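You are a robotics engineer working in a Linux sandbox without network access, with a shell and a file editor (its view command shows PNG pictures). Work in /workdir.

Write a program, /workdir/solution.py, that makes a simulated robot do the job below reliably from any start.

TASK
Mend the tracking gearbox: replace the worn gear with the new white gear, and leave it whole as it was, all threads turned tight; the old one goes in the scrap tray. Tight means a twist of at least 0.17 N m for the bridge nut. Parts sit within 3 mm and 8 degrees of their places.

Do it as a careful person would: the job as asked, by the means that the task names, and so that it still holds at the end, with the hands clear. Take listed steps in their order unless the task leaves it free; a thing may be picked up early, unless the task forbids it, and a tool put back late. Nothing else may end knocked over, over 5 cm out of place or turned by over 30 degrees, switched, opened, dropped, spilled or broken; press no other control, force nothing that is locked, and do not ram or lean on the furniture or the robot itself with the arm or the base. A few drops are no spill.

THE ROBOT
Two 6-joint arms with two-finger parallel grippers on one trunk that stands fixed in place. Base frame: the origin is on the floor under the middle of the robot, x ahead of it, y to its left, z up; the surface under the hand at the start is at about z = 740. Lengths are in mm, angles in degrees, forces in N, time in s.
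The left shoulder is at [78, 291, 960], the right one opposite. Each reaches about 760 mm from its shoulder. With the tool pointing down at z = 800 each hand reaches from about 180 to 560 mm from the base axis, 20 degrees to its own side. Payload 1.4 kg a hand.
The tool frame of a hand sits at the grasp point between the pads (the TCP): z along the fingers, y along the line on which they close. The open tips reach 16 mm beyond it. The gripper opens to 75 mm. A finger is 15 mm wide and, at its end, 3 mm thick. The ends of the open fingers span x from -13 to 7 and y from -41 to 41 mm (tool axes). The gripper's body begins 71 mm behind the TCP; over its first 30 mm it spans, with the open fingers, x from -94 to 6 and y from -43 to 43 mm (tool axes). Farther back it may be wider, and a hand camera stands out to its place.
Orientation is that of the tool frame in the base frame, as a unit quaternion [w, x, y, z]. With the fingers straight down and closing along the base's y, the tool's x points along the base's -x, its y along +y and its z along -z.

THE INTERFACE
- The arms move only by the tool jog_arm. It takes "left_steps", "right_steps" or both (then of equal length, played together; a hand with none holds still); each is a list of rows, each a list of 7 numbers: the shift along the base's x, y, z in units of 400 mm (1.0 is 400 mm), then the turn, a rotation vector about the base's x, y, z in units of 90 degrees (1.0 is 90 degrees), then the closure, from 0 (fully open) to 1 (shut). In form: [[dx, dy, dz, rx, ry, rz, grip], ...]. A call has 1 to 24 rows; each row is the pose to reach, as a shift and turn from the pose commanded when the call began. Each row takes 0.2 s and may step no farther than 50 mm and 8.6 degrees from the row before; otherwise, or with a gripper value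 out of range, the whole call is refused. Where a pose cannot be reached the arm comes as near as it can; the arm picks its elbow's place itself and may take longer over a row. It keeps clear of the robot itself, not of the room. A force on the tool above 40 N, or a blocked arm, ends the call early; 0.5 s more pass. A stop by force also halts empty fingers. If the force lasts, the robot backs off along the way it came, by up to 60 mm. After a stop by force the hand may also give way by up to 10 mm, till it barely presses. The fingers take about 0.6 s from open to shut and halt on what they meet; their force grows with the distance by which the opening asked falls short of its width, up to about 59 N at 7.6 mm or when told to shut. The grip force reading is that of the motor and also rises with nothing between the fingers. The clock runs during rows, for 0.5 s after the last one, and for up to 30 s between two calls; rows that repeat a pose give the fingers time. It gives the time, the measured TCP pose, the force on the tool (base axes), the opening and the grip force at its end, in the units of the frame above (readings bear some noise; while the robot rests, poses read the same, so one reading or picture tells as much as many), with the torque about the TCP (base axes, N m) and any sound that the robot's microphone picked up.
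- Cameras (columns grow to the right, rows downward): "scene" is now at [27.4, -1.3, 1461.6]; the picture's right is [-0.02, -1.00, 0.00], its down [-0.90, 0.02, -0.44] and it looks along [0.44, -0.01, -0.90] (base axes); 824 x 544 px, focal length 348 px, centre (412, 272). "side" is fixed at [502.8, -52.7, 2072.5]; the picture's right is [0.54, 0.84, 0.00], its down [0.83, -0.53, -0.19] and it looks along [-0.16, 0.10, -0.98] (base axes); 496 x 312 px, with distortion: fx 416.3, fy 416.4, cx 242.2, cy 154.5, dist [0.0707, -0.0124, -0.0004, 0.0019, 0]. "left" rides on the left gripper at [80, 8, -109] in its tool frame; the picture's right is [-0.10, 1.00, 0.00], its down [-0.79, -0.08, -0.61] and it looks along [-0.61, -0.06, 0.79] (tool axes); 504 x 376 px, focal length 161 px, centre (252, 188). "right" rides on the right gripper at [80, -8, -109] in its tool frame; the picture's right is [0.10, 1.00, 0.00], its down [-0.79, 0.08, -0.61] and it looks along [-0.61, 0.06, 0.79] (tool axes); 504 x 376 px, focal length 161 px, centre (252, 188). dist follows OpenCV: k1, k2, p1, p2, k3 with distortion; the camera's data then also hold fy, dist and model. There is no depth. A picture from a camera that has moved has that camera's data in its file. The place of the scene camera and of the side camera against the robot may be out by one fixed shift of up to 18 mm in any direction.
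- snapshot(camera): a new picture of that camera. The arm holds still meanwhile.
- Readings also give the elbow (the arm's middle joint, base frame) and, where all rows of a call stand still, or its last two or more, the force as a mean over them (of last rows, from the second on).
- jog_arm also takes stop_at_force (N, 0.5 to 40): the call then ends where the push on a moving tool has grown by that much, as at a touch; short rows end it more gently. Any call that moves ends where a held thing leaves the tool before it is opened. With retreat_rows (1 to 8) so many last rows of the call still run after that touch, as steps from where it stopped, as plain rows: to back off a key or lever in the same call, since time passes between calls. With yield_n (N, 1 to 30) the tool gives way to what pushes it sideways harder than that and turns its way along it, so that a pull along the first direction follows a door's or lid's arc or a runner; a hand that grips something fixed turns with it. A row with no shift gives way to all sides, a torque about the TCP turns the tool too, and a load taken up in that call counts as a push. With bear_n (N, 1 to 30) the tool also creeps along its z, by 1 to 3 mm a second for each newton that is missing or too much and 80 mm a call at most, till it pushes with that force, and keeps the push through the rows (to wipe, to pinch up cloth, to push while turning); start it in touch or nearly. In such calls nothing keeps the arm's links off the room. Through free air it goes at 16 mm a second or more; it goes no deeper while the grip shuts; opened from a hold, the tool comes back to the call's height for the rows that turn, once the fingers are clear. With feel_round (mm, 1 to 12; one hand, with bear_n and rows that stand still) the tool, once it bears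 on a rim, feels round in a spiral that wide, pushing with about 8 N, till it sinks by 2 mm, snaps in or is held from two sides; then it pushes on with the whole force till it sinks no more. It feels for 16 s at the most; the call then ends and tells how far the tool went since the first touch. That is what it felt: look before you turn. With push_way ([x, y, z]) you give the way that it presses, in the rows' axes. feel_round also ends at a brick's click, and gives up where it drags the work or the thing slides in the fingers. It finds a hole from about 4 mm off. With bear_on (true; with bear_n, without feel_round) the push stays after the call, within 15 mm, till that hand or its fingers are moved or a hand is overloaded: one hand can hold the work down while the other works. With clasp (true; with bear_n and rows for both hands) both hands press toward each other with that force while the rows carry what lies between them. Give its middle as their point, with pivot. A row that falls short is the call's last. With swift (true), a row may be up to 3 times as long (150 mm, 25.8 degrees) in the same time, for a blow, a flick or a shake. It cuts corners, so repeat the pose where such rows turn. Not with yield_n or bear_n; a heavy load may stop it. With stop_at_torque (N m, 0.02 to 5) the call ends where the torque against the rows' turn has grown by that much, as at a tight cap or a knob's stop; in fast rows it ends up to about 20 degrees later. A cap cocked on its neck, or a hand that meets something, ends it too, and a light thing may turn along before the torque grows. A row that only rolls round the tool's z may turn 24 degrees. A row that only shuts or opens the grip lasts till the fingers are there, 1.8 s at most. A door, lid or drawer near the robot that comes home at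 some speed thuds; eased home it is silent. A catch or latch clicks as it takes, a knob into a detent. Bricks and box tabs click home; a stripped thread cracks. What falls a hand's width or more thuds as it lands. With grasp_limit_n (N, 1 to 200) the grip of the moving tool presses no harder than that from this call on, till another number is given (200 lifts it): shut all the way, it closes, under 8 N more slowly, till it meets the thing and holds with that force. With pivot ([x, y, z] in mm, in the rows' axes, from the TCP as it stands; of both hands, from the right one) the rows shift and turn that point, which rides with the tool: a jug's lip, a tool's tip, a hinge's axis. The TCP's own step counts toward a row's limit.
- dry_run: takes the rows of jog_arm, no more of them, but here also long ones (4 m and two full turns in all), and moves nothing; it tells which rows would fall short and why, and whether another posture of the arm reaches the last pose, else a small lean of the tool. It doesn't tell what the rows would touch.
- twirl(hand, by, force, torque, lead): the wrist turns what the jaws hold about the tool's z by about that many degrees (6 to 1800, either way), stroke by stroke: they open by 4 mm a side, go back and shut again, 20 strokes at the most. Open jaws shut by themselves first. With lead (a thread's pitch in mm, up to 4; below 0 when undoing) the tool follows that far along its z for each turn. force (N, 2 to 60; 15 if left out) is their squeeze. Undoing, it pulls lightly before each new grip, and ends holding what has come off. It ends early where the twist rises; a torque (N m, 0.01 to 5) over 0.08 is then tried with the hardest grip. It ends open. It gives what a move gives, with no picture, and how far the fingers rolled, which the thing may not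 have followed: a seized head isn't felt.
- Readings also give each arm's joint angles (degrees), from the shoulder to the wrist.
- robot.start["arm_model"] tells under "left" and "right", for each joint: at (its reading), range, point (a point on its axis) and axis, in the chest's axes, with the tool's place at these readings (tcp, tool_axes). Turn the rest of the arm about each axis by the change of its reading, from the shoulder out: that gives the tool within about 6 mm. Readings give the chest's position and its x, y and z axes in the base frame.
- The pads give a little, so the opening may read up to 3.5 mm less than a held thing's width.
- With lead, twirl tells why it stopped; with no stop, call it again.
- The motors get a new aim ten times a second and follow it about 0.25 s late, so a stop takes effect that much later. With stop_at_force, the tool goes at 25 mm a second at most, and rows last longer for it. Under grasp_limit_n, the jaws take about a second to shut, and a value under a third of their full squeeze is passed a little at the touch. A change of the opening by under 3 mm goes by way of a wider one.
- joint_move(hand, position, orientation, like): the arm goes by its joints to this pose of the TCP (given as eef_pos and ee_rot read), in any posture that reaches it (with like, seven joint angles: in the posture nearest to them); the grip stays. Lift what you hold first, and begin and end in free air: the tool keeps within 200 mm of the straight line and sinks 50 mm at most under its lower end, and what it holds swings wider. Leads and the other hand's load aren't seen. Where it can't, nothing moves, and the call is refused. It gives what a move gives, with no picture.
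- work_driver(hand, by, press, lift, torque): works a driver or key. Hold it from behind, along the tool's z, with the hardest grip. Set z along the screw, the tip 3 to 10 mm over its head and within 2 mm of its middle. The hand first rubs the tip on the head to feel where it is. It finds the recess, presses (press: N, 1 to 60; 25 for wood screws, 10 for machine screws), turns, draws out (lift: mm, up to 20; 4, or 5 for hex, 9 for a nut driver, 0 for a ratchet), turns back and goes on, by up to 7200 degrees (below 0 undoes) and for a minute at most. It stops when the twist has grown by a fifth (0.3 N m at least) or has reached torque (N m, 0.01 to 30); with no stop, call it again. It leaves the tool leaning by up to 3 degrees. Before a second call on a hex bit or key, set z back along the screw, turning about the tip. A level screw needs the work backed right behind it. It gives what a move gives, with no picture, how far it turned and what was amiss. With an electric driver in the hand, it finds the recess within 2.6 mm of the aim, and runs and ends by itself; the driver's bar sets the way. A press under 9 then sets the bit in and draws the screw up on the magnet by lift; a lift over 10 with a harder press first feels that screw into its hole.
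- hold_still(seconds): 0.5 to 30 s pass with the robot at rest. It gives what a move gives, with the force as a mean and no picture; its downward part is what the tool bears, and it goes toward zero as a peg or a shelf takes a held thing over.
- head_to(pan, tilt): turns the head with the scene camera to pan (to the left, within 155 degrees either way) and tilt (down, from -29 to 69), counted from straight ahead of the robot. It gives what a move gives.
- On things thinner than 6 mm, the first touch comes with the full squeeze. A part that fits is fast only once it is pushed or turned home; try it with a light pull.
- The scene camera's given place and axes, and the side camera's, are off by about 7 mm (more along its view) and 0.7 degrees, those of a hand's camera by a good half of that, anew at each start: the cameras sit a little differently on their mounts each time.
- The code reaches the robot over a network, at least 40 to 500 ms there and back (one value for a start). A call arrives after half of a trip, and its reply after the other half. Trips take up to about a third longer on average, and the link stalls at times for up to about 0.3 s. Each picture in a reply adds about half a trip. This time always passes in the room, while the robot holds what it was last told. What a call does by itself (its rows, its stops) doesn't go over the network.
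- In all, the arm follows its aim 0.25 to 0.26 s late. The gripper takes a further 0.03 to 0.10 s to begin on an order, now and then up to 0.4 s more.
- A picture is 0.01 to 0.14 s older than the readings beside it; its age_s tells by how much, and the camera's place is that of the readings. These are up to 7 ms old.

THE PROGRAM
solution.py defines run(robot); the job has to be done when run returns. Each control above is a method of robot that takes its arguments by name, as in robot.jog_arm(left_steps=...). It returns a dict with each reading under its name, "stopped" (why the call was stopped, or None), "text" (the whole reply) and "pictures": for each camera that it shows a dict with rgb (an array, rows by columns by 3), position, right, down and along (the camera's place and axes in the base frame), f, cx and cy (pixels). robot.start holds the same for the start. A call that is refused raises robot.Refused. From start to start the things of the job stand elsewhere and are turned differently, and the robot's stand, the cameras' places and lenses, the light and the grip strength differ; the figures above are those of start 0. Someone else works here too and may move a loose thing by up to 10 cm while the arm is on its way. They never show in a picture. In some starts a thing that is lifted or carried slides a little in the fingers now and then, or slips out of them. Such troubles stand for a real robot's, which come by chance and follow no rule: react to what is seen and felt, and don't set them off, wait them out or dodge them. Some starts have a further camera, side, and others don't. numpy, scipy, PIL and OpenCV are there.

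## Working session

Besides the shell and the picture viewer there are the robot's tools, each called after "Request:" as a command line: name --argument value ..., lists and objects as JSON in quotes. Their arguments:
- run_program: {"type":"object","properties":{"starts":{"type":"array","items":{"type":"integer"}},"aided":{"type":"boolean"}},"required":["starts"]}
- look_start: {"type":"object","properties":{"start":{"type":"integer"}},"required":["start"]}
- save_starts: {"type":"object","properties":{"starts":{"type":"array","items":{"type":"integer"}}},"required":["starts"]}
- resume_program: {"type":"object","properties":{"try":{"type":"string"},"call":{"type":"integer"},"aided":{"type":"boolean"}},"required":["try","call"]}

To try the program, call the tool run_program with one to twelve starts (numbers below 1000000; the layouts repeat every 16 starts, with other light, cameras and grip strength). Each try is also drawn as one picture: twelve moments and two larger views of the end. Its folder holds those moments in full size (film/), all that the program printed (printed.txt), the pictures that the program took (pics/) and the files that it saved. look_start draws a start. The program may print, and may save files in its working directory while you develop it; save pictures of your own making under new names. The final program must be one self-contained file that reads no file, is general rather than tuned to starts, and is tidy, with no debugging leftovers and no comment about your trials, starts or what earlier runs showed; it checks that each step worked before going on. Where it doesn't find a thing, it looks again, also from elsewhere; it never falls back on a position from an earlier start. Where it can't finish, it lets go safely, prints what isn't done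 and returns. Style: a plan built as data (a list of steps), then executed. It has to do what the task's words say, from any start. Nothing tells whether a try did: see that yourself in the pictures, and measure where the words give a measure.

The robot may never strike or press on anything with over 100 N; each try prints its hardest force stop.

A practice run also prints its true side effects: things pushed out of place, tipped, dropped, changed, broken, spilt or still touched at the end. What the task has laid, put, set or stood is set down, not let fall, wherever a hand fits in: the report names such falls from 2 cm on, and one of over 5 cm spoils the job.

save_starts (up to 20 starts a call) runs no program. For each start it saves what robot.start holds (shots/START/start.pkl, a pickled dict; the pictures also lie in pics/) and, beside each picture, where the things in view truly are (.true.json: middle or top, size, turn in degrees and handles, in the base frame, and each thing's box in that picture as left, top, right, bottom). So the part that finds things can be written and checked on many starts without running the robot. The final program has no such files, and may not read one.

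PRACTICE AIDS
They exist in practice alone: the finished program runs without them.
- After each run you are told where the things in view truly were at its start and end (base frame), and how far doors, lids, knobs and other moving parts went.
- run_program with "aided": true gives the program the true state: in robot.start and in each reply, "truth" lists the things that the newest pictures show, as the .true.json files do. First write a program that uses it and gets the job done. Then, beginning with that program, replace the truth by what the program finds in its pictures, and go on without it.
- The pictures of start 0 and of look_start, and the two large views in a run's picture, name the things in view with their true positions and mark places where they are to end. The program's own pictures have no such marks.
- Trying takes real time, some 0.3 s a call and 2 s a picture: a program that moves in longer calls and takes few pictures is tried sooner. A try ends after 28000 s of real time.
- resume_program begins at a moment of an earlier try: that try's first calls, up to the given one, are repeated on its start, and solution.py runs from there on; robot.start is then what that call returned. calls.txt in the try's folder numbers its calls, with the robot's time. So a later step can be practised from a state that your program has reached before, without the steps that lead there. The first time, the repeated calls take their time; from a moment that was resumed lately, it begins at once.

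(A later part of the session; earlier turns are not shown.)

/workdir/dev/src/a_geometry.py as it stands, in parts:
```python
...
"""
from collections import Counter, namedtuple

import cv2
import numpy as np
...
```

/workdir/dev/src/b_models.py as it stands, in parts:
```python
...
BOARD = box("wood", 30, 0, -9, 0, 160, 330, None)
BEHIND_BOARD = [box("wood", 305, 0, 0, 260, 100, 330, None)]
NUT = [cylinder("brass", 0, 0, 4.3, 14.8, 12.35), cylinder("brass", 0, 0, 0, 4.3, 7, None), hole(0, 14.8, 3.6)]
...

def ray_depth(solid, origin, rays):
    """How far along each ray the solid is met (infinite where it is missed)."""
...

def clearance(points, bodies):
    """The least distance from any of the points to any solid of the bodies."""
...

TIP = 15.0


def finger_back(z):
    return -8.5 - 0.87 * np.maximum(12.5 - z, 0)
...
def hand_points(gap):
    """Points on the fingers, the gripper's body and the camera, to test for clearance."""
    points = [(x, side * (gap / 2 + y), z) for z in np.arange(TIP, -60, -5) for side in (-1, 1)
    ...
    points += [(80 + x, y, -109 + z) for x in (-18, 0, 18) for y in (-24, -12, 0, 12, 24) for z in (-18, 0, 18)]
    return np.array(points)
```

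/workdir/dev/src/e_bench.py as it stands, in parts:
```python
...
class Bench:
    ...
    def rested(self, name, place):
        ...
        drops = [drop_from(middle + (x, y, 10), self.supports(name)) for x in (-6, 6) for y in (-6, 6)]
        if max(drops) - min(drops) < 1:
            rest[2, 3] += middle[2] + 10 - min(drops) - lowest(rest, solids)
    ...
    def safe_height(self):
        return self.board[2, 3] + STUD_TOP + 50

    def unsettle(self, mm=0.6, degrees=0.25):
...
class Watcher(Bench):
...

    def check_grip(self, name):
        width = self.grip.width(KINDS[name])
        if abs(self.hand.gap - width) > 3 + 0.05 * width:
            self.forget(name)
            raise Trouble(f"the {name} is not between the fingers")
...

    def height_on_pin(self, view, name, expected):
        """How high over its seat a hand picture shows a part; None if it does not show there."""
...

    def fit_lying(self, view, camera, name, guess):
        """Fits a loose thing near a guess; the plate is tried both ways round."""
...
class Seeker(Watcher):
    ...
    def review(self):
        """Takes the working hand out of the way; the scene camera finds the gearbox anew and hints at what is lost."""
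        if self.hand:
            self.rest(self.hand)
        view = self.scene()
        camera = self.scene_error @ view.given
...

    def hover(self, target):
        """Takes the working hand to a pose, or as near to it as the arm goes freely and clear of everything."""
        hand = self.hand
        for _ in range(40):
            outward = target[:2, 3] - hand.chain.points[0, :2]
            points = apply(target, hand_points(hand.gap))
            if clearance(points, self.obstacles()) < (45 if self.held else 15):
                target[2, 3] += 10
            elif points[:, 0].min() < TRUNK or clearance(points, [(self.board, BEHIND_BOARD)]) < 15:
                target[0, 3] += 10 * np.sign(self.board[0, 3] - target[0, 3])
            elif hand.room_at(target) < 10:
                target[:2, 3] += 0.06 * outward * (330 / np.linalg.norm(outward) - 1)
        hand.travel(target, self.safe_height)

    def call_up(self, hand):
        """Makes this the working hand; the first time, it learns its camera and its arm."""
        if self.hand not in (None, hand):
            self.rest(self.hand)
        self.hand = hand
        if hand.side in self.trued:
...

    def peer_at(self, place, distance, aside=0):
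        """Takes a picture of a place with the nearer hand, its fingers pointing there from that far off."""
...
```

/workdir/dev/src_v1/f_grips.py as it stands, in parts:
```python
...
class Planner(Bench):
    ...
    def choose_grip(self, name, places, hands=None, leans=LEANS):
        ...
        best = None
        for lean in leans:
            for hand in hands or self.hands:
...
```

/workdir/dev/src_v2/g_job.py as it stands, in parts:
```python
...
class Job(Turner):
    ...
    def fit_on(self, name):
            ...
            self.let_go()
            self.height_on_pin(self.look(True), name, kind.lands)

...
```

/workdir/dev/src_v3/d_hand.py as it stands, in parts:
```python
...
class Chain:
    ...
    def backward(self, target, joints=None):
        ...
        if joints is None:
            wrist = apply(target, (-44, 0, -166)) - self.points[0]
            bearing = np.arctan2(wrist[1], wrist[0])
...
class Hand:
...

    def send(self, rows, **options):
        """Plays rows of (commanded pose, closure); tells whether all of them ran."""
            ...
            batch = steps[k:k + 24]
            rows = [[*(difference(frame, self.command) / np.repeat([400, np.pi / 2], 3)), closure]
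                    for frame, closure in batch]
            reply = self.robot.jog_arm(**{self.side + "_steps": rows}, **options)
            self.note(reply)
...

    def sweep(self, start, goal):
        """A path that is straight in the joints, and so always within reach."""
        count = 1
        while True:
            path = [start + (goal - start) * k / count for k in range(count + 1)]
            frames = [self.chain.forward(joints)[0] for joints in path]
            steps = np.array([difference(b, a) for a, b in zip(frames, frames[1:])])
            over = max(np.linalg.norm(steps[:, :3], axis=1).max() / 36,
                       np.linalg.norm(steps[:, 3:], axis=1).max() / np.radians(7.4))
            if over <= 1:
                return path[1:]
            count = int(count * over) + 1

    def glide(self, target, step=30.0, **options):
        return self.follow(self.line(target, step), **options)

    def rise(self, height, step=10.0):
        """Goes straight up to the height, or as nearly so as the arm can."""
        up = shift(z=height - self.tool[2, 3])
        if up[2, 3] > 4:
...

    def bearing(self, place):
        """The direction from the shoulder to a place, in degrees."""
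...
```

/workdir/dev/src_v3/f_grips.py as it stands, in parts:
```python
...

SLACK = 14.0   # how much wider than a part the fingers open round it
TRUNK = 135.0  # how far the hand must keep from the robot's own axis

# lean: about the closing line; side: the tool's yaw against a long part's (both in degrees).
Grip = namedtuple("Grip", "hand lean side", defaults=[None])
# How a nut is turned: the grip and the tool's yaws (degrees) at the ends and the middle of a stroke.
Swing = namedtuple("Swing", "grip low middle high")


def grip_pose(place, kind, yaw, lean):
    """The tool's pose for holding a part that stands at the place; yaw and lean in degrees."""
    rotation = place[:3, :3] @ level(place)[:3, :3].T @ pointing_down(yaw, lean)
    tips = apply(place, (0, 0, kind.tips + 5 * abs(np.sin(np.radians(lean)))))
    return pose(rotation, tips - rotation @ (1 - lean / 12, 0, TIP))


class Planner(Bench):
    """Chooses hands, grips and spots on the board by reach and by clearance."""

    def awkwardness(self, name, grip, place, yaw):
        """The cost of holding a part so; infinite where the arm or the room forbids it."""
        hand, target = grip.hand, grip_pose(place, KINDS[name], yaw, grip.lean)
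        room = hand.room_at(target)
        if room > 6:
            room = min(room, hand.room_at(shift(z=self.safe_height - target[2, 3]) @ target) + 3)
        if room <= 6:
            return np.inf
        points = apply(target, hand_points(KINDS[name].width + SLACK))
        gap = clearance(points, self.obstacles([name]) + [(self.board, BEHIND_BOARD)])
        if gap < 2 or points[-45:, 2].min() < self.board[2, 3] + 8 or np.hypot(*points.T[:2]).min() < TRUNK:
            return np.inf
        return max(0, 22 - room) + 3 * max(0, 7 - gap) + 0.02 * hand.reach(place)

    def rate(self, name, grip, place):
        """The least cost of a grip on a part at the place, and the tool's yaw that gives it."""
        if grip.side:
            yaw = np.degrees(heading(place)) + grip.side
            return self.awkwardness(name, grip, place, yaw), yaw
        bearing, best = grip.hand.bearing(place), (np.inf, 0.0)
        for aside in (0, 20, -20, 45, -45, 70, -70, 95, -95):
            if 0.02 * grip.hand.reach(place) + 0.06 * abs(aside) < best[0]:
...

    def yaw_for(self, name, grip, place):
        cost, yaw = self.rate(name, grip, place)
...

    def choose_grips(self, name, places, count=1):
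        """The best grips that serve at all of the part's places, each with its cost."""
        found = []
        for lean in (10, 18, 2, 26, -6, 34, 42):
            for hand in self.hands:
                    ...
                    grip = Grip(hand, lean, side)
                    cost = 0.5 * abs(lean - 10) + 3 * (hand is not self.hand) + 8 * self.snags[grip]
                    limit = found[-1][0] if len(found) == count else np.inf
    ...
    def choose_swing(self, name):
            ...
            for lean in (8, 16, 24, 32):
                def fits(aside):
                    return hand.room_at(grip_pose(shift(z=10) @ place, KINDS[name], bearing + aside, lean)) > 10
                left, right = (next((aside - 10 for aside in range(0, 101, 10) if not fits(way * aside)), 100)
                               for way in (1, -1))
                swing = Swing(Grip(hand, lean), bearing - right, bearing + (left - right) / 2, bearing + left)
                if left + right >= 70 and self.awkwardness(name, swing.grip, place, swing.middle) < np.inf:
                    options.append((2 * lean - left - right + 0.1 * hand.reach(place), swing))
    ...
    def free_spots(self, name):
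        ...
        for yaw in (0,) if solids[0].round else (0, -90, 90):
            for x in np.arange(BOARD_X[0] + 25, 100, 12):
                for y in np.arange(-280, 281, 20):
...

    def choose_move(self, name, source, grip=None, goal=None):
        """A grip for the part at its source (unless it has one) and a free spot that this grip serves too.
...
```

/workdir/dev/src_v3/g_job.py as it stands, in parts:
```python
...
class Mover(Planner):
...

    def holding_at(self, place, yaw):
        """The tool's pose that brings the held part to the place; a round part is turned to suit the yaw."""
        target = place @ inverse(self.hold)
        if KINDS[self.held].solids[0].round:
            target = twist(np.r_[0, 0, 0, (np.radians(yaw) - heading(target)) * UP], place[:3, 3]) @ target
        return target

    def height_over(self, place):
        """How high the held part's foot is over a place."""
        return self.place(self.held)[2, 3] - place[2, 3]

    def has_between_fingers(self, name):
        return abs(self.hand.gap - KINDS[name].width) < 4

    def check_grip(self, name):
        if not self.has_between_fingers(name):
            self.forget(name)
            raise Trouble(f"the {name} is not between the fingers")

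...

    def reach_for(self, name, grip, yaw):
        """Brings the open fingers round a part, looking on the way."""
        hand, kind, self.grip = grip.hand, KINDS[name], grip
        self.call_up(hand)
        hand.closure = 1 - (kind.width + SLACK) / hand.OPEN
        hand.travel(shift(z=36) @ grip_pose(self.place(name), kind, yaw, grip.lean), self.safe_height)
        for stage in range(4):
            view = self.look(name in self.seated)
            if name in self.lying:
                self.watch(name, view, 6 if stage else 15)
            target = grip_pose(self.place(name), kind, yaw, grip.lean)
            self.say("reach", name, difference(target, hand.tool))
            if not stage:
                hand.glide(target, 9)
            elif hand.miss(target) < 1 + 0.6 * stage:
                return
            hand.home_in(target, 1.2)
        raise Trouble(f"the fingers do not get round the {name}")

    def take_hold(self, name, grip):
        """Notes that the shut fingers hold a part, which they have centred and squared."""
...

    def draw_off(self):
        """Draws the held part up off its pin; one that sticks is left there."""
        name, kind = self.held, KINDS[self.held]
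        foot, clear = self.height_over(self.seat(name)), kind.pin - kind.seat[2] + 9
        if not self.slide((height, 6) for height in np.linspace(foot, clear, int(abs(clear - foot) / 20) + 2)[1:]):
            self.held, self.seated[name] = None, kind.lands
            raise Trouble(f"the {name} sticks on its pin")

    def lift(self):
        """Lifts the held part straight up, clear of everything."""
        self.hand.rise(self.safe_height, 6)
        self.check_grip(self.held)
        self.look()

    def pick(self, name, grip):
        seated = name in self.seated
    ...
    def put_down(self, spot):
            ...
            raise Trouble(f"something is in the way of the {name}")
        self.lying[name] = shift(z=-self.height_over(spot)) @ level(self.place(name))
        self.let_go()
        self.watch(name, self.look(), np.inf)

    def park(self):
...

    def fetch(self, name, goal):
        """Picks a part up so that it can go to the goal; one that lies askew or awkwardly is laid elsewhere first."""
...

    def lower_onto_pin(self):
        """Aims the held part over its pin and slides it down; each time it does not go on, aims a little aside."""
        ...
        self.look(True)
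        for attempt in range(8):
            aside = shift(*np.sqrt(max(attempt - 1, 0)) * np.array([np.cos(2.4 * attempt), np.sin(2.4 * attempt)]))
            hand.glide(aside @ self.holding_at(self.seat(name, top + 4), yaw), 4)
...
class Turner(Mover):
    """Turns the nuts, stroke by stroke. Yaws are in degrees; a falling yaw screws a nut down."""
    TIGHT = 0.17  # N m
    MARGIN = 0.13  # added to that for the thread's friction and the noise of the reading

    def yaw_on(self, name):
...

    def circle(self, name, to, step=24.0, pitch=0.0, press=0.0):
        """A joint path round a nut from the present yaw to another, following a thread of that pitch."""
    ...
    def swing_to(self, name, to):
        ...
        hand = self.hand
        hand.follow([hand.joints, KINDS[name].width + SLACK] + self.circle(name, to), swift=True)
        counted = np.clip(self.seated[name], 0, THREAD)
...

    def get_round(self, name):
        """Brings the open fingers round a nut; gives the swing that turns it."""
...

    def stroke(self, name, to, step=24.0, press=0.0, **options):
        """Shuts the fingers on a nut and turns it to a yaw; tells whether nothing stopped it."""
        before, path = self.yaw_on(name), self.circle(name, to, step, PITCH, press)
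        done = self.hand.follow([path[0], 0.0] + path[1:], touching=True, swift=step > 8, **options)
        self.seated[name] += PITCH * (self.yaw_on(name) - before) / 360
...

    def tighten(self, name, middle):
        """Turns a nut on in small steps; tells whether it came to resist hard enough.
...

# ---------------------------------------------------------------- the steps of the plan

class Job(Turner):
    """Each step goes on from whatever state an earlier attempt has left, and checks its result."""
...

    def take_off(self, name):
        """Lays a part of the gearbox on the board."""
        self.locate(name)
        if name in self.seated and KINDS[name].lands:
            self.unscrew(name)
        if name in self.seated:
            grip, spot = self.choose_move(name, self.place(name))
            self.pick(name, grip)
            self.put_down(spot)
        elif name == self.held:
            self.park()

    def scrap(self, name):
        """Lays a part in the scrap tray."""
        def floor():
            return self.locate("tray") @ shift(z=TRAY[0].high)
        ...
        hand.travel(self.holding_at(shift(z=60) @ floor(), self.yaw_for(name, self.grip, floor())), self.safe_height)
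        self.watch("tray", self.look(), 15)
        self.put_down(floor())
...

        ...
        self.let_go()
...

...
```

```bash
cd /workdir/dev; python3 - <<'EOF'
import re
p='src/e_bench.py'; s=open(p).read()
a=s.index("    def hover(self, target):"); b=s.index("    def call_up(self, hand):")
s=s[:a]+'''    def hover(self, target):
        """Takes the working hand to a pose, or as near to it as the arm goes freely and clear of everything."""
        hand = self.hand
        for _ in range(40):
            outward = target[:2, 3] - hand.chain.points[0, :2]
            points = apply(target, hand_points(hand.OPEN))
            if clearance(points, self.obstacles()) < (45 if self.held else 15):
                target[2, 3] += 10
            elif points[:, 0].min() < BODY_FRONT or clearance(points, [(self.board, BEHIND_BOARD)]) < 15:
                target[0, 3] += 10 * np.sign(self.board[0, 3] - target[0, 3])
            elif hand.room_at(target) < 10:
                target[:2, 3] += 0.06 * outward * (330 / np.linalg.norm(outward) - 1)
            else:
                break
        if not self.held:
            hand.closure = 0.0
        hand.travel(target, self.safe_height)

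'''+s[b:]
a=s.index("    def peer_at(self"); 
s=s[:a]+'''    def peer_at(self, point, distance, aside=0):
        """Takes a picture of a point with the handier hand, its fingers pointing there from that far off."""
        place = shift(*point)
        if not self.held:
            self.call_up(min(self.hands, key=lambda hand: abs(hand.reach(place) - 350) - 60 * (hand is self.hand)))
        hand = self.hand
        rotation = pointing_down(hand.bearing(place) + aside, np.clip((hand.reach(place) - 250) / 6, 10, 35))
        self.hover(pose(rotation, point - distance * rotation[:, 2]))
        return self.look()

    def has_free_pin(self, name):
        return KINDS[name].seat not in [None] + [KINDS[other].seat for other in self.seated]

    def hunt(self, view, name, centre, span):
        """The pose of a thing in a hand picture, whichever way up it lies; None if it does not show."""
        camera, solids, known = self.hand.camera, KINDS[name].solids, self.obstacles([name])
        heights, options = self.board[2, 3] + self.HEIGHTS, [(1.1, None)]
        if self.has_free_pin(name):
            place, share = self.fit_on_pin(view, name, KINDS[name].lands / 2)
            options.append((Patch(view, camera, solids, place, known).overlap(place) + share + 0.1, place))
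        for height in heights - self.HEIGHTS[0] if name == "plate" else centre[2:]:
            for guess in self.sightings(view, camera, name, np.r_[centre[:2], height], span):
                patch = Patch(view, camera, solids, guess, known)
                for start in patch.likeliest(heights) if solids[0].round else [guess]:
                    for near in (start, self.fit_part(view, camera, name, start, spread(12, 15), (8, 5, 3, 2.5))[0]):
                        place, share = self.fit_lying(view, camera, name, near)
                        if abs(self.gap_round(name, place)) < 6:
                            bonus = 0.1 * (self.rested(name, place) is not None)
                            options.append((patch.overlap(place) + share + bonus, place))
        self.say("hunt", name, view, centre, span, options)
        return max(options, key=lambda option: option[0])[1]

    def enter(self, name, place):
        """Notes a thing's pose, as sitting on its pin where it does."""
        kind = KINDS[name]
        if self.has_free_pin(name):
            height = place[2, 3] - self.seat(name)[2, 3]
            if apart(place, self.seat(name, height), kind.solids) < 3.5 and place[2, 3] < self.board[2, 3] + kind.pin - 2:
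                self.seated[name] = height if height > kind.lands + 2.5 else np.clip(height - 0.3, 0, kind.lands)
                return
        self.lying[name] = place

    def seek_at(self, name, point):
        """Looks for a thing from above a point of the board and, if it shows anywhere, again from close by."""
        place = self.hunt(self.peer_at(point, 150), name, point, 400)
        if place is not None:
            point = np.r_[place[:2, 3], lowest(place, KINDS[name].solids)]
            for aside in (0, 50, -50):
                place = self.hunt(self.peer_at(point, 45, aside), name, point, 70)
                if place is not None:
                    return self.enter(name, place)

    def locate(self, name):
        """Where a thing is; if that is not known, it is sought at the likely places, then all over the board."""
        for place in self.hints.get(name, []) + [self.board @ shift(x, y) for x, y in self.LOOKOUTS]:
            if self.place(name) is None:
                self.seek_at(name, np.r_[place[:2, 3], self.board[2, 3]])
        if self.place(name) is None:
            raise Trouble(f"the {name} was not found")
        return self.place(name)


'''
old=s[s.index("    def height_on_pin("):s.index("    def fit_lying(")]
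s=s.replace(old,'''    def fit_on_pin(self, view, name, expected):
        return self.fit_part(view, self.hand.camera, name, self.seat(name, expected), spread((0.4, 0.4, 4), 0.3))

    def height_on_pin(self, view, name, expected):
        """How high over its seat a hand picture shows a part; None if it does not show there."""
        place, share = self.fit_on_pin(view, name, expected)
        self.say("on pin", name, share, difference(place, self.seat(name)))
        return place[2, 3] - self.seat(name)[2, 3] if share > 0.55 else None

''')
s=s.replace("if max(drops) - min(drops) < 1:","if max(drops) < min(drops) + 1:")
open(p,'w').write(s)

p='src/b_models.py'; s=open(p).read()
s=s.replace('''BEHIND_BOARD =''','''TABLE = box("wood", 0, 0, -50, BOARD.low, 900, 900, None)
BEHIND_BOARD =''')
s=s.replace('''def ray_depth(solid''','''def skin(solids):
    """Points on the top and bottom faces of a thing's solids."""
    return np.vstack([footprint([s]) * (1, 1, 0) + (s.x, s.y, z) for s in solids if s.colour != "hole" for z in (s.low, s.high)])


def ray_depth(solid''')
s=s.replace('''def clearance(points, bodies):''','''def drop_from(point, bodies):
    """How far below a point the first of the bodies lies."""
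    down = np.array([[1e-4, 1e-4, -1]])
    return min(ray_depth(solid, apply(inverse(frame), point), down @ frame[:3, :3])[0]
               for frame, solids in bodies for solid in solids)


def clearance(points, bodies):''')
s=s.replace('''TIP = 15.0
''','''TIP = 15.0
WRIST = (-44, 0, -166)
BODY_FRONT = 175.0  # a hand that comes nearer to the robot than this x may meet its body
''')
s=s.replace('''    """Points on the fingers, the gripper's body and the camera, to test for clearance."""''','''    """Points on the fingers, the gripper's body, the camera and the wrist, to test for clearance."""''')
s=s.replace("    return np.array(points)\n","    return np.array(points + [WRIST])\n")
open(p,'w').write(s)

p='src/d_hand.py'; s=open(p).read()
s=s.replace("apply(target, (-44, 0, -166))","apply(target, WRIST)")
old=s[s.index("    def sweep("):s.index("    def glide(")]
s=s.replace(old,'''    def sweep(self, start, goal):
        """A path that is straight in the joints, and so within reach, but raised where it would sag below its ends."""
        count = 1
        while True:
            path = [start + (goal - start) * k / count for k in range(count + 1)]
            frames = [self.chain.forward(joints)[0] for joints in path]
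            steps = np.array([difference(b, a) for a, b in zip(frames, frames[1:])])
            over = max(np.linalg.norm(steps[:, :3], axis=1).max() / 36,
                       np.linalg.norm(steps[:, 3:], axis=1).max() / np.radians(7.4))
            if over <= 1:
                break
            count = int(count * over) + 1
        for k, frame in enumerate(frames):
            sag = min(frames[0][2, 3], frames[-1][2, 3]) - frame[2, 3]
            raised = self.chain.backward(shift(z=sag) @ frame, path[k]) if sag > 1 else None
            path[k] = path[k] if raised is None else raised
        return path[1:]

''')
s=s.replace('''    def bearing(self, place):''','''    def meets_body(self, target):
        """Asks the robot whether the arm, coming down to this pose, would meet its own body."""
        read = moved(target, np.r_[-4, 0, -8, 0, 0, 0] - difference(self.tool, self.chain.forward(self.joints)[0]))
        rows = [self.row(frame, self.closure) for frame in (shift(z=140) @ read, read)]
        return "body" in self.robot.dry_run(**{self.side + "_steps": rows})["text"]

    def bearing(self, place):''')
s=s.replace('''    def send(self, rows, **options):''','''    def row(self, frame, closure):
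        return [*(difference(frame, self.command) / np.repeat([400, np.pi / 2], 3)), closure]

    def send(self, rows, **options):''')
s=s.replace('''            rows = [[*(difference(frame, self.command) / np.repeat([400, np.pi / 2], 3)), closure]
                    for frame, closure in batch]
            reply = self.robot.jog_arm(**{self.side + "_steps": rows}, **options)''','''            reply = self.robot.jog_arm(**{self.side + "_steps": [self.row(*step) for step in batch]}, **options)''')
open(p,'w').write(s)
EOF
python3 - <<'EOF'
import pickle,collections
D=pickle.load(open('/workdir/runs/014_start12/body.pkl','rb'))
import re
c=collections.Counter(re.sub(r'[-\d.]+','#',d[3])[:330] for d in D)
for k,v in c.most_common(6): print(v,repr(k))
EOF
```

```text
157 'every row is in reach'
54 "left hand would fall short: row # (row #: the arm would meet the robot's body; short by # mm and # degrees; no clear posture reaches the last pose from here; it does with the tool turned by [#, #, #] degrees about the base axes)"
53 "right hand would fall short: row # (row #: the arm would meet the robot's body; short by # mm and # degrees; no clear posture reaches the last pose from here; it does with the tool turned by [#, #, #] degrees about the base axes)"
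10 "left hand would fall short: row # (row #: the arm would meet the robot's body; short by # mm and # degrees; no clear posture reaches the last pose from here)"
9 "right hand would fall short: row # (row #: the arm would meet the robot's body; short by # mm and # degrees; no clear posture reaches the last pose from here)"
8 'right hand would fall short: row # (row #: joint # at its end (# is at the shoulder); short by # mm and # degrees; another posture of the arm reaches the last pose)'
```

```bash
cd /workdir/dev; python3 - <<'EOF'
p='src/f_grips.py'; s=open(p).read()
a=s.index("SLACK = 14.0"); b=s.index("    def yaw_for(self")
s=s[:a]+'''SLACK = 14.0  # how much wider than a part the fingers open round it
LEANS = (10, 18, 2, 26, -6, 34, 42)
ALL_LEANS = sorted(range(-175, 181, 5), key=lambda lean: abs(lean - LEANS[0]))


class Grip(namedtuple("Grip", "hand lean side", defaults=[None])):
    """A way to hold a part.

    lean: of the tool against the part's axis, about the closing line; side: the
    tool's yaw against a long part's. Both are in degrees, as are all yaws.
    """

    @property
    def on_rim(self):
        return abs(self.lean) > 50

    def width(self, kind):
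        return 2 * kind.solids[0].a - 1 if self.on_rim else kind.width

    def pose(self, place, kind, yaw):
        """The tool's pose for holding the part at a place; the yaw counts only for a round part."""
        closing = -np.sign(self.side) * place[:3, 0] if self.side else pointing_down(yaw, 0)[:, 1]
        axis, across = place[:3, 2], np.cross(closing, place[:3, 2])
        across /= np.linalg.norm(across)
        rotation = np.c_[across, np.cross(axis, across), axis] @ pointing_down(0, self.lean)
        if not self.on_rim:
            tips = apply(place, (0, 0, kind.tips + 5 * abs(np.sin(np.radians(self.lean)))))
            return pose(rotation, tips - rotation @ (1 - abs(self.lean) / 12, 0, TIP))
        target = pose(rotation, middle_of(place, kind.solids) - rotation @ (-1, 0, 10))
        tips = apply(target, [(-8, 0, TIP), (7, 0, TIP)])[:, 2].min()
        return shift(z=max(0, lowest(place, kind.solids) + 1 - tips)) @ target

    def yaws(self, place):
        """The tool's yaws worth trying at a place, each with its cost."""
        if self.side:
            return [(0, 0)]
        if abs(place[2, 2]) < 0.7:
            return [(0, np.degrees(np.arctan2(place[1, 2], place[0, 2])) + half) for half in (0, 180)]
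        return [(0.06 * abs(aside), self.hand.bearing(place) + aside) for aside in (0, 20, -20, 45, -45, 70, -70, 95, -95)]


# How a nut is turned: the grip and the tool's yaws at the ends and the middle of a stroke.
Swing = namedtuple("Swing", "grip low middle high")


class Planner(Seeker):
    """Chooses hands, grips and spots on the board by reach and by clearance."""

    def awkwardness(self, name, grip, place, yaw):
        """The cost of holding a part so; infinite where the arm or the room forbids it."""
        hand, target = grip.hand, grip.pose(place, KINDS[name], yaw)
        room = hand.room_at(target) if target[2, 2] < -0.55 else 0
        if room > 6:
            room = min(room, hand.room_at(shift(z=self.safe_height - target[2, 3]) @ target) + 3)
        if room <= 6:
            return np.inf
        shape = hand_points(grip.width(KINDS[name]) + SLACK)
        points = apply(target, shape)
        gap = clearance(points, self.obstacles([name]) + [(self.board, BEHIND_BOARD)])
        over_board = clearance(points - 8 * np.outer(shape[:, 2] < -50, UP), [(self.board, [BOARD, TABLE])])
        near_body = points[:, 0].min() < BODY_FRONT
        if gap < 2 or over_board < -3.5 or near_body and hand.meets_body(target):
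            return np.inf
        return max(0, 22 - room) + 3 * max(0, 7 - gap) + 4 * near_body + 0.02 * hand.reach(place)

    def rate(self, name, grip, place):
        """The least cost of a grip on a part at the place, and the tool's yaw that gives it."""
        best = (np.inf, 0.0)
        for cost, yaw in grip.yaws(place):
            if cost + 0.02 * grip.hand.reach(place) < best[0]:
                best = min(best, (cost + self.awkwardness(name, grip, place, yaw), yaw))
        return best

'''+s[b:]
s=s.replace("def choose_grips(self, name, places, count=1):","def choose_grips(self, name, places, count=1, leans=LEANS):")
s=s.replace("for lean in (10, 18, 2, 26, -6, 34, 42):","for lean in leans:")
s=s.replace("0.5 * abs(lean - 10)","0.5 * abs(lean - LEANS[0])")
s=s.replace('''                def fits(aside):
                    return hand.room_at(grip_pose(shift(z=10) @ place, KINDS[name], bearing + aside, lean)) > 10
''','''                grip = Grip(hand, lean)

                def fits(aside):
                    return hand.room_at(grip.pose(shift(z=10) @ place, KINDS[name], bearing + aside)) > 10
''').replace("swing = Swing(Grip(hand, lean), bearing","swing = Swing(grip, bearing").replace("self.awkwardness(name, swing.grip, place, swing.middle)","self.awkwardness(name, grip, place, swing.middle)")
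s=s.replace("np.arange(BOARD_X[0] + 25, 100, 12)","np.arange(BOARD.x - BOARD.a + 25, 100, 12)")
a=s.index("    def choose_move(")
s=s[:a]+'''    def choose_move(self, name, source, held_by=None, goal=None):
        """A grip for the part at its source (unless it is held) and a free spot that this grip serves too.

        With a goal, some grip must lead on from the spot to there.
        """
        spots, best = self.free_spots(name), (np.inf, None, None)
        for cost, grip in [(0, held_by)] if held_by else self.choose_grips(name, [source], 6):
            detours = [0.03 * np.linalg.norm(difference(spot, source if goal is None else goal) * (1, 1, 0, 0, 0, 60))
                       + 0.06 * abs(np.clip(reach, 280, 400) - reach) for spot in spots for reach in [grip.hand.reach(spot)]]
            for k in np.argsort(detours)[:40]:
                total = 2 * cost + detours[k]
                total += self.rate(name, grip, spots[k])[0] if total + 7 < best[0] else np.inf
                if total < best[0] and (goal is None or self.choose_grips(name, [spots[k], goal])):
                    best = (total, grip, spots[k])
        return best[1:] if best[1] else self.choose_turn(name, source, held_by, spots)

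    def turning_frames(self, name, hand, spots):
        """Spots, each turned to a yaw, at which the hand can lean far both ways."""
        for spot in sorted(spots, key=lambda spot: abs(hand.reach(spot) - 330))[:60]:
            for _, yaw in Grip(hand, 0).yaws(spot):
                if all(self.awkwardness(name, Grip(hand, lean), spot, yaw) < 25 for lean in (-40, 45)):
                    yield pose(turn(np.radians(yaw) * UP), spot[:3, 3])

    def choose_turn(self, name, source, held_by, spots):
        """For a round part that no ordinary grip stands up: another grip, and a resting pose that is nearer upright."""
        solids = KINDS[name].solids
        slants = [rest + off for rest in (0, 90, -90, 180) for off in (0, 5, -5, 10, -10, 15, -15)]
        for _, grip in [(0, held_by)] if held_by else self.choose_grips(name, [source], 6, ALL_LEANS):
            for frame in islice(self.turning_frames(name, grip.hand, spots), 3 * solids[0].round):
                for slant in slants:
                    place = frame @ pose(turn((0, np.radians(slant), 0)))
                    place[2, 3] += frame[2, 3] - lowest(place, solids)
                    if self.awkwardness(name, grip, place, np.degrees(heading(frame))) < np.inf:
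                        return grip, place
        raise Trouble(f"the {name} cannot be moved to a free spot")


'''
open(p,'w').write(s)

p='src/a_geometry.py'; s=open(p).read()
s=s.replace("from collections import Counter, namedtuple\n","from collections import Counter, namedtuple\nfrom itertools import islice\n")
open(p,'w').write(s)

p='src/e_bench.py'; s=open(p).read()
s=s.replace('''        return self.board[2, 3] + STUD_TOP + 50
''','''        """The height at which the tool, with whatever hangs from it, passes over everything."""
        hanging = self.hand.tool[2, 3] - lowest(self.place(self.held), KINDS[self.held].solids) if self.held else 0
        return self.board[2, 3] + STUD_TOP + max(50, hanging + 22)
''')
s=s.replace('''    def check_grip(self, name):
        width = self.grip.width(KINDS[name])
        if abs(self.hand.gap - width) > 3 + 0.05 * width:
''','''    def has_between_fingers(self, name):
        width = self.grip.width(KINDS[name])
        return abs(self.hand.gap - width) < 3 + 0.05 * width

    def check_grip(self, name):
        if not self.has_between_fingers(name):
''')
open(p,'w').write(s)

p='src/g_job.py'; s=open(p).read()
def sub(a,b,new):
    global s
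    i=s.index(a); j=s.index(b,i); s=s[:i]+new+s[j:]
sub("    def holding_at(","    def height_over(",'''    def holding_at(self, place, yaw):
        """The tool's pose that brings the held part to the place; a round part is spun to suit the yaw."""
        target, kind, axis = place @ inverse(self.hold), KINDS[self.held], place[:3, 2]
        if kind.solids[0].round:
            closing, wanted = target[:3, 1], self.grip.pose(place, kind, yaw)[:3, 1]
            spin = np.arctan2(axis @ np.cross(closing, wanted), closing @ wanted)
            target = twist(np.r_[0, 0, 0, spin * axis], place[:3, 3]) @ target
        return target

''')
sub("    def has_between_fingers(","    def take_hold(",'''    def reach_for(self, name, grip, yaw):
        """Brings the open fingers round a part, looking on the way."""
        hand, kind, self.grip = grip.hand, KINDS[name], grip
        self.call_up(hand)
        hand.closure = 1 - (grip.width(kind) + SLACK) / hand.OPEN
        hand.travel(shift(z=36) @ grip.pose(self.place(name), kind, yaw), self.safe_height)
        for stage in range(4):
            view = self.look(name in self.seated)
            if name in self.lying and self.watch(name, view) > (6 if stage else 15):
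                raise Trouble(f"the {name} has been moved")
            target = grip.pose(self.place(name), kind, yaw)
            self.say("reach", name, difference(target, hand.tool))
            if not stage:
                hand.glide(target, 9)
            elif hand.miss(target) < 1 + 0.6 * stage:
                return
            hand.home_in(target, 1.2)
        raise Trouble(f"the fingers do not get round the {name}")

''')
sub("    def draw_off(","    def pick(",'''    def draw_off(self):
        """Draws the held part up off its pin; one that sticks is eased back and left there."""
        name, kind, start = self.held, KINDS[self.held], self.hand.tool
        foot, clear = self.height_over(self.seat(name)), kind.pin - kind.seat[2] + 9
        if not self.slide((height, 6) for height in np.linspace(foot, clear, int(abs(clear - foot) / 20) + 2)[1:]):
            self.hand.glide(start, 4, touching=True)
            self.forget(name)
            raise Trouble(f"the {name} sticks on its pin")

    def lift(self):
        """Lifts the held part straight up, clear of everything."""
        self.hand.rise(self.safe_height, 6)
        self.look()

''')
s=s.replace('''        self.lying[name] = shift(z=-self.height_over(spot)) @ level(self.place(name))
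        self.let_go()
        self.watch(name, self.look(), np.inf)
''','''        self.lying[name] = shift(z=-self.height_over(spot)) @ self.place(name)
        self.let_go()
        self.watch(name, self.look())
''')
sub("    def fetch(","    def lower_onto_pin(",'''    def relay(self, name, goal=None):
        """Moves a part to a free spot; one that was turned up on the way has to be looked at afresh."""
        source = self.place(name)
        grip, spot = self.choose_move(name, source, goal=goal)
        self.say("relay", name, grip.hand.side, grip.lean, np.degrees(tilt(source)), np.degrees(tilt(spot)))
        self.pick(name, grip)
        self.put_down(spot)
        if tilt(source) > np.radians(45):
            self.forget(name)

    def fetch(self, name, goal):
        """Picks a part up so that it can go to the goal; one that lies askew or awkwardly is laid elsewhere first."""
        for _ in range(5):
            place = self.locate(name)
            grips = self.choose_grips(name, [place, goal]) if tilt(place) < np.radians(6) else []
            if grips:
                return self.pick(name, grips[0][1])
            self.relay(name, goal)
        raise Trouble(f"no hand can take the {name} to its place")

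''')
s=s.replace('''    """Turns the nuts, stroke by stroke. Yaws are in degrees; a falling yaw screws a nut down."""
    TIGHT = 0.17  # N m
    MARGIN = 0.13  # added to that for the thread's friction and the noise of the reading
''','''    """Turns the nuts, stroke by stroke. A falling yaw screws a nut down."""
    TIGHT = 0.17  # N m
    MARGINS = (0.13, 0.04)  # added to that for the thread's friction and the noise: in full, and at the least
''')
sub("    def circle(","    def get_round(",'''    def circle(self, name, to, pitch=0.0, press=0.0):
        """A joint path round a nut from the present yaw to another, following a thread of that pitch."""
        now = self.yaw_on(name)
        yaws = np.linspace(now, to, int(abs(to - now) / 24) + 2)
        heights = np.clip(self.seated[name] + pitch * (yaws - now) / 360, 0, THREAD) - press * (yaws != now)
        return self.hand.path(self.grip.pose(self.seat(name, height), KINDS[name], yaw) for yaw, height in zip(yaws, heights))

    def swing_to(self, name, to):
        """Opens the fingers and takes them round the nut to a yaw; the picture checks the count of its turns."""
        hand = self.hand
        hand.follow([hand.joints, KINDS[name].width + SLACK] + self.circle(name, to), swift=True)
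        counted = np.clip(self.seated[name], 0, THREAD)
        seen = self.height_on_pin(self.look(True), name, counted)
        if seen is not None and abs(seen - counted) > 2:
            self.seated[name] = np.clip(seen, 0, THREAD)

''')
s=s.replace("def stroke(self, name, to, step=24.0, press=0.0, **options):","def stroke(self, name, to, press=0.0, **options):").replace("self.circle(name, to, step, PITCH, press)","self.circle(name, to, PITCH, press)").replace("swift=step > 8","swift=True")
sub("    def tighten(","\n\n# ---------------------------------------------------------------- the steps",'''    def tighten(self, name, swing):
        """Turns a nut on in small steps; tells whether it came to resist hard enough.

        The joints' friction is measured first, with the fingers open. Where the twist stays
        level for some steps, the fingers are slipping on the nut, and the least margin has to do.
        """
        hand, place, torques = self.hand, self.place(name), [0.0] * 3
        yaw, last, step = min(swing.high, swing.middle + 70) - 8, max(swing.low, swing.middle - 70), 4

        def torque_at(yaw):
            hand.follow(hand.path([self.grip.pose(place, KINDS[name], yaw)]) * 6, touching=True)
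            self.say("torque", name, yaw - swing.middle, self.yaw_on(name) - swing.middle, self.seated[name])
            return hand.torque
        self.swing_to(name, yaw + 8)
        friction = np.mean([torque_at(yaw + 4), torque_at(yaw)])
        hand.follow([0.0])
        self.unsettle()
        while yaw - step >= last:
            yaw -= step
            torques.append(torque_at(yaw) - friction)
            self.seated[name] -= PITCH * step / 360
            self.check_grip(name)
            if np.mean(torques[-2:]) > self.TIGHT + self.MARGINS[0] or min(torques[-4:]) > self.TIGHT + self.MARGINS[1]:
                return True
            step = 10 if torques[-1] < self.TIGHT / 2 else 4
        return False
''')
sub("    def take_off(","    def scrap(",'''    def take_off(self, name):
        """Lays a part of the gearbox flat on the board."""
        self.locate(name)
        if name in self.seated and KINDS[name].lands:
            self.unscrew(name)
        if name == self.held:
            self.park()
        for _ in range(5):
            place = self.locate(name)
            if tilt(place) < np.radians(6) and abs(place[2, 3] - self.board[2, 3]) < 3:
                return
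            self.relay(name)
        raise Trouble(f"the {name} does not come to lie flat on the board")

''')
s=s.replace('self.watch("tray", self.look(), 15)','self.watch("tray", self.look())')
s=s.replace('''    def fit_on(self, name):''','''    def check_scrap(self, name):
        """Sees that a part still lies in the scrap tray, and else lays it there again."""
        self.scrap(name)
        view = self.peer_at(self.lying[name][:3, 3], 100)
        self.watch("tray", view)
        self.watch(name, view)

    def fit_on(self, name):''')
s=s.replace("self.height_on_pin(self.look(True), self.hand.camera, name, kind.lands)","self.height_on_pin(self.look(True), name, kind.lands)")
s=s.replace('''            near = self.seated[name] < PITCH * ((swing.high - swing.low) / 360 + 0.3)
            free = self.stroke(name, swing.low, 8 if near else 24, 3.0, stop_at_torque=0.3 if near else 0.6)
            if (not free or self.seated[name] < -PITCH) and self.tighten(name, swing.middle):
''','''            spare = 360 * (self.seated[name] / PITCH - 0.4)
            free = spare > 20 and self.stroke(name, max(swing.low, swing.high - spare), 3.0, stop_at_torque=0.6)
            if not free and self.tighten(name, swing):
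''')
s=s.replace('"""Runs a nut down its stud and turns it tight."""','"""Runs a nut down its stud in long strokes, and turns it tight in small steps."""')
sub("    def withdraw(","    def carry_out(",'''    def withdraw(self):
        """Takes the working hand clear of the work; unless it holds a part, its fingers open first."""
        if self.hand:
            if not self.held:
                self.let_go()
            self.rest(self.hand)

    def recover(self):
        """After a step went wrong: frees the hand unless it holds a part, and looks at everything anew."""
        self.snags[self.grip] += 1
        if self.held:
            self.hand.follow([0.0])
            if not self.has_between_fingers(self.held):
                self.forget(self.held)
        self.withdraw()
        if self.board is not None:
            self.review()

''')
s=s.replace("for attempt in range(5):\n            try:","for attempt in range(8):\n            try:")
s=s.replace('''    ("look the work over", Job.review),
    ("see that the worn gear is still in the tray", Job.scrap, "worn gear"),
''','''    ("see that the worn gear is still in the tray", Job.check_scrap, "worn gear"),
''')
open(p,'w').write(s)

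p='src/e_bench.py'; s=open(p).read()
s=s.replace('''        """Takes the working hand out of the way; the scene camera finds the gearbox anew and hints at what is lost."""
        if self.hand:
            self.rest(self.hand)
''','''        """The scene camera finds the gearbox anew and gives hints for the things that are lost."""
''')
open(p,'w').write(s)
EOF
grep -n "grip_pose\|BOARD_\|TRUNK\|refind" src/*.py; sed -i 's/^class R: pass/class R:\n    n=0\n    def dry_run(s,**k): R.n+=1; return {"text":"body"}/' t12.py; time python3 t12.py 0 3 12 2>&1 | tail -50
```

```text
== start 0 [375. 110.] white [ -84. -232.] tray [  55. -230.]
   swing left lean 8 side None 200   right nut left lean 8 side None spot [-105. -160.] 0 3.7s
   swing left lean 8 side None 200   left nut left lean 8 side None spot [-33. 180.] 0 9.8s
   plate left lean 10 side -90 spot [-81.   0.] 0 11.7s
   orange gear left lean 10 side None spot [ 27. 180.] 0 13.1s
   blue gear left lean 10 side None spot [ 99. 100.] 0 14.9s
   worn [(26, 'left lean 26 side None')]
   back white gear [(17, 'left lean 10 side None')] 16.6s
   back blue gear [(16, 'left lean 10 side None')] 17.3s
   back orange gear [(15, 'left lean 10 side None')] 17.8s
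   back plate [(13, 'left lean 10 side -90')] 18.1s
   back left nut [(17, 'left lean 10 side None')] 19.3s
   back right nut [(19, 'left lean 10 side None')] 20.4s
== start 3 [525. 110.] white [-132.   23.] tray [ -47. -285.]
   swing left lean 32 side None 120   right nut left lean 32 side None spot [-105.  -40.] 0 3.1s
   swing left lean 8 side None 200   left nut left lean 8 side None spot [-33. 200.] 0 7.1s
   plate left lean 26 side -90 spot [-81. 160.] 0 8.9s
   orange gear left lean 18 side None spot [ -93. -100.] 0 10.2s
   blue gear left lean 18 side None spot [-21. 260.] 0 11.9s
   worn [(40, 'left lean 42 side None')]
   relay left lean 10 side None [ 27. 180.]
   back white gear [(24, 'left lean 18 side None')] 18.3s
   back blue gear [(23, 'left lean 18 side None')] 19.2s
   back orange gear [(24, 'left lean 18 side None')] 19.9s
   back plate [(26, 'left lean 26 side -90')] 20.2s
   back left nut [(27, 'left lean 10 side None')] 21.4s
   back right nut [(39, 'right lean 26 side None')] 22.6s
== start 12 [375.  10.] white [-130.  -45.] tray [ -55. -263.]
   swing right lean 8 side None 200   right nut right lean 8 side None spot [ -93. -120.] 0 5.8s
   swing left lean 8 side None 200   left nut left lean 8 side None spot [-45. 180.] 0 8.4s
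   plate left lean 10 side -90 spot [-93. 120.] 0 9.3s
   orange gear left lean 10 side None spot [ 15. 180.] 0 10.1s
   blue gear left lean 10 side None spot [-33. 240.] 0 11.0s
   worn [(17, 'right lean 10 side None')]
Traceback (most recent call last):
  File "/workdir/dev/t12.py", line 27, in <module>
    g,spot=b.choose_move('white gear',b.lying['white gear'],goal=b.seat('white gear')); print('   relay',g2s(g),spot[:2,3]-b.gearbox[:2,3]); b.lying['white gear']=spot
           ~~~~~~~~~~~~~^^^^^^^^^^^^^^^^^^^^^^^^^^^^^^^^^^^^^^^^^^^^^^^^^^^^^^^^^^^^^^
  File "src", line 1515, in choose_move
  File "src", line 1535, in choose_turn
lib.Trouble: the white gear cannot be moved to a free spot
real	1m13.833s
user	1m8.865s
sys	0m0.157s
```

```bash
cd /workdir/dev; sed -i 's/return {"text":"body"}/return {"text":"ok"}/' t12.py; cat > t25.py <<'EOF'
from t12 import *
rng=np.random.default_rng(1)
b=bench(12); R.n=0; t0=time.time()
g,spot=b.choose_move('white gear',b.lying['white gear'],goal=b.seat('white gear')); print(g2s(g),spot[:3,3],R.n,time.time()-t0)
c,y=b.rate('white gear',g,b.lying['white gear']); print(c,y,apply(g.pose(b.lying['white gear'],KINDS['white gear'],y),hand_points(31))[:,0].min())
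for s in (0,3,5,7):
  for k in range(5):
    b=bench(s); name=('right nut','white gear')[k%2]; b.forget(name); S=KINDS[name].solids
    while True:
        P=b.board@pose(turn(UP*rng.uniform(0,6.3))@turn((0,np.radians(rng.choice([90,180] if 'nut' in name else [180])),0)),(rng.uniform(-115,170),rng.uniform(-280,280),0)); P[2,3]+=749-lowest(P,S)
        if b.gap_round(name,shift(z=1)@P)>0 and clearance(apply(P,skin(S)),b.obstacles())>5: break
    print(s,name,(P[:2,3]-b.board[:2,3]).astype(int),'tilt',round(np.degrees(tilt(P))),end=': '); t0=time.time()
    for i in range(4):
        b.lying[name]=P
        try: g,P=b.choose_move(name,P)
        except Trouble as e: print('FAIL',e,end=''); break
        print(g2s(g),'->',(P[:2,3]-b.board[:2,3]).astype(int),round(np.degrees(tilt(P))),end='; ')
        Q=b.rested(name,P); P=P if Q is None else Q
        if tilt(P)<.1: break
    print(' %.0fs'%(time.time()-t0))
EOF
time python3 t25.py
```

```text
Still running in the background as job /tmp/bash_jobs.1000/a1adde4317c7 (pid 4944).
```

```bash
sleep 20; cat /tmp/bash_jobs.1000/a1adde4317c7/stdout /tmp/bash_jobs.1000/a1adde4317c7/stderr
```

```text
(no output)
```

```bash
kill -INT $(pgrep -f "python3 t25.py"); sleep 2; cat /tmp/bash_jobs.1000/a1adde4317c7/stdout; tail -30 /tmp/bash_jobs.1000/a1adde4317c7/stderr
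```

```text
kill: usage: kill [-s sigspec | -n signum | -sigspec] pid | jobspec ... or kill -l [sigspec]
```

```bash
ps aux | grep t25 | head; cat /tmp/bash_jobs.1000/a1adde4317c7/rc; cat /tmp/bash_jobs.1000/a1adde4317c7/stdout; tail -30 /tmp/bash_jobs.1000/a1adde4317c7/stderr
```

```text
agent     5103  0.0  0.0   4320  2692 ?        S    09:43   0:00 grep t25cat: /tmp/bash_jobs.1000/a1adde4317c7/rc: No such file or directory
```

```bash
kill -INT 4948; sleep 3; cat /tmp/bash_jobs.1000/a1adde4317c7/stdout; tail -30 /tmp/bash_jobs.1000/a1adde4317c7/stderr
```

```text
right lean 10 side None [282.   -70.   749.02] 443 352.3605935573578
10.464240713339812 55.105280730066504 113.55596148063657
0 right nut [-73 251] tilt 180: left lean 140 side None -> [  3 280] 90; left lean 70 side None -> [  3 280] 90; left lean 70 side None -> [  3 280] 90; left lean 70 side None -> [  3 280] 90;  17s
0 white gear [  5 183] tilt 180: left lean 135 side None -> [  3 280] 90; left lean 70 side None -> [  3 280] 90; left lean 70 side None -> [  3 280] 90; left lean 70 side None -> [  3 280] 90;  15s
0 right nut [-21 161] tilt 180: left lean -130 side None -> [  3 280] 90; left lean 45 side None -> [  3 280] 0;  8s
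0 white gear [-35  -8] tilt 180: FAIL the white gear cannot be moved to a free spot 6s
0 right nut [159 125] tilt 180: left lean -130 side None -> [  3 280] 90; left lean 45 side None -> [  3 280] 0;  7s
3 right nut [-69 263] tilt 180: FAIL the right nut cannot be moved to a free spot 46s
3 white gear [-81  69] tilt 180: FAIL the white gear cannot be moved to a free spot 56s
3 right nut [ 59 233] tilt 90: FAIL the right nut cannot be moved to a free spot 4s
3 white gear [ 35 -22] tilt 180: FAIL the white gear cannot be moved to a free spot 8s
3 right nut [124   5] tilt 180: FAIL the right nut cannot be moved to a free spot 8s
5 right nut [-72 178] tilt 180: left lean 145 side None -> [ -9 220] 95; left lean 70 side None -> [ -9 220] 90; left lean 70 side None -> [ -9 220] 90; left lean 70 side None -> [ -9 220] 90;  18s
5 white gear [ 109 -172] tilt 180: FAIL the white gear cannot be moved to a free spot 41s
5 right nut [-112   81] tilt 180: right lean -130 side None -> [  27 -260] 90; right lean -50 side None -> [  27 -260] 10;  7s
5 white gear [ 123 -122] tilt 180: FAIL the white gear cannot be moved to a free spot 21s
5 right nut [114 259] tilt 180: left lean -130 side None -> [ -9 220] 90; left lean -45 side None -> [ -9 220] 5;  5s
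7 right nut [ 22 221] tilt 180: left lean -130 side None -> [-57 260] 90; left lean 45 side None -> [-57 260] 0;  5s
7 white gear [146 183] tilt 180: Traceback (most recent call last):
  File "/workdir/dev/t25.py", line 15, in <module>
    try: g,P=b.choose_move(name,P)
             ~~~~~~~~~~~~~^^^^^^^^
  File "src", line 1506, in choose_move
  File "src", line 1490, in free_spots
  File "src", line 1506, in choose_move
  File "src", line 1496, in free_spots
  File "src", line 46, in apply
KeyboardInterrupt

real	10m26.321s
user	10m0.447s
sys	0m0.195s
```

```bash
cd /workdir/dev; cat > t26.py <<'EOF'
from t12 import *
b=bench(0); h=b.hands[0]; print(np.degrees(h.chain.low),np.degrees(h.chain.high))
for reach in (200,250,300,350,400,450,500):
    row=[]
    for aside in (0,30,60,75,90,110,135,-60,-90,-110):
        P=shift(78+reach,291,749); ok=[]
        for lean in range(-55,56,5):
            T=Grip(h,lean).pose(P,KINDS['left nut'],aside) if abs(lean)<=50 else pose(pointing_down(aside,lean),(78+reach,291,765))
            if h.room_at(T)>6 and h.room_at(shift(z=889-T[2,3])@T)>3: ok.append(lean)
        row.append('%4d..%3d'%(min(ok),max(ok)) if ok else '    -    ')
    print(reach,' '.join(row))
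EOF
time python3 t26.py
```

```text
[-148.  -88.    2.  -88.    2. -118.] [173. 118. 175.  88. 178. 118.]
200  -35.. 30  -35.. 35  -55.. 55  -55.. 45  -55.. 30  -55.. 10  -55..-25  -50.. 55  -55.. 35  -55.. 15
250  -25.. 40  -30.. 55  -45.. 55  -55.. 55  -55.. 35  -55.. 10  -55..-35  -40.. 55  -55.. 40  -55.. 15
300  -20.. 55  -20.. 55  -35.. 55  -50.. 55  -55.. 40  -55.. 10     -      -35.. 55  -55.. 45  -55.. 15
350  -10.. 55  -15.. 55  -25.. 55  -40.. 55  -55.. 40  -55.. 10     -      -25.. 55  -55.. 45  -55.. 15
400   -5.. 55   -5.. 55  -15.. 55  -30.. 55  -55.. 45  -55.. 10     -      -15.. 55  -50.. 50  -55.. 15
450    5.. 55    5.. 55    0.. 55  -10.. 55  -40.. 35  -55.. 10     -        0.. 55  -30.. 40  -55.. 15
500   15.. 55   15.. 55   20.. 55   30.. 55     -      -55.. -5     -       20.. 55     -      -55.. -5
real	0m19.288s
user	0m14.154s
sys	0m0.150s
```

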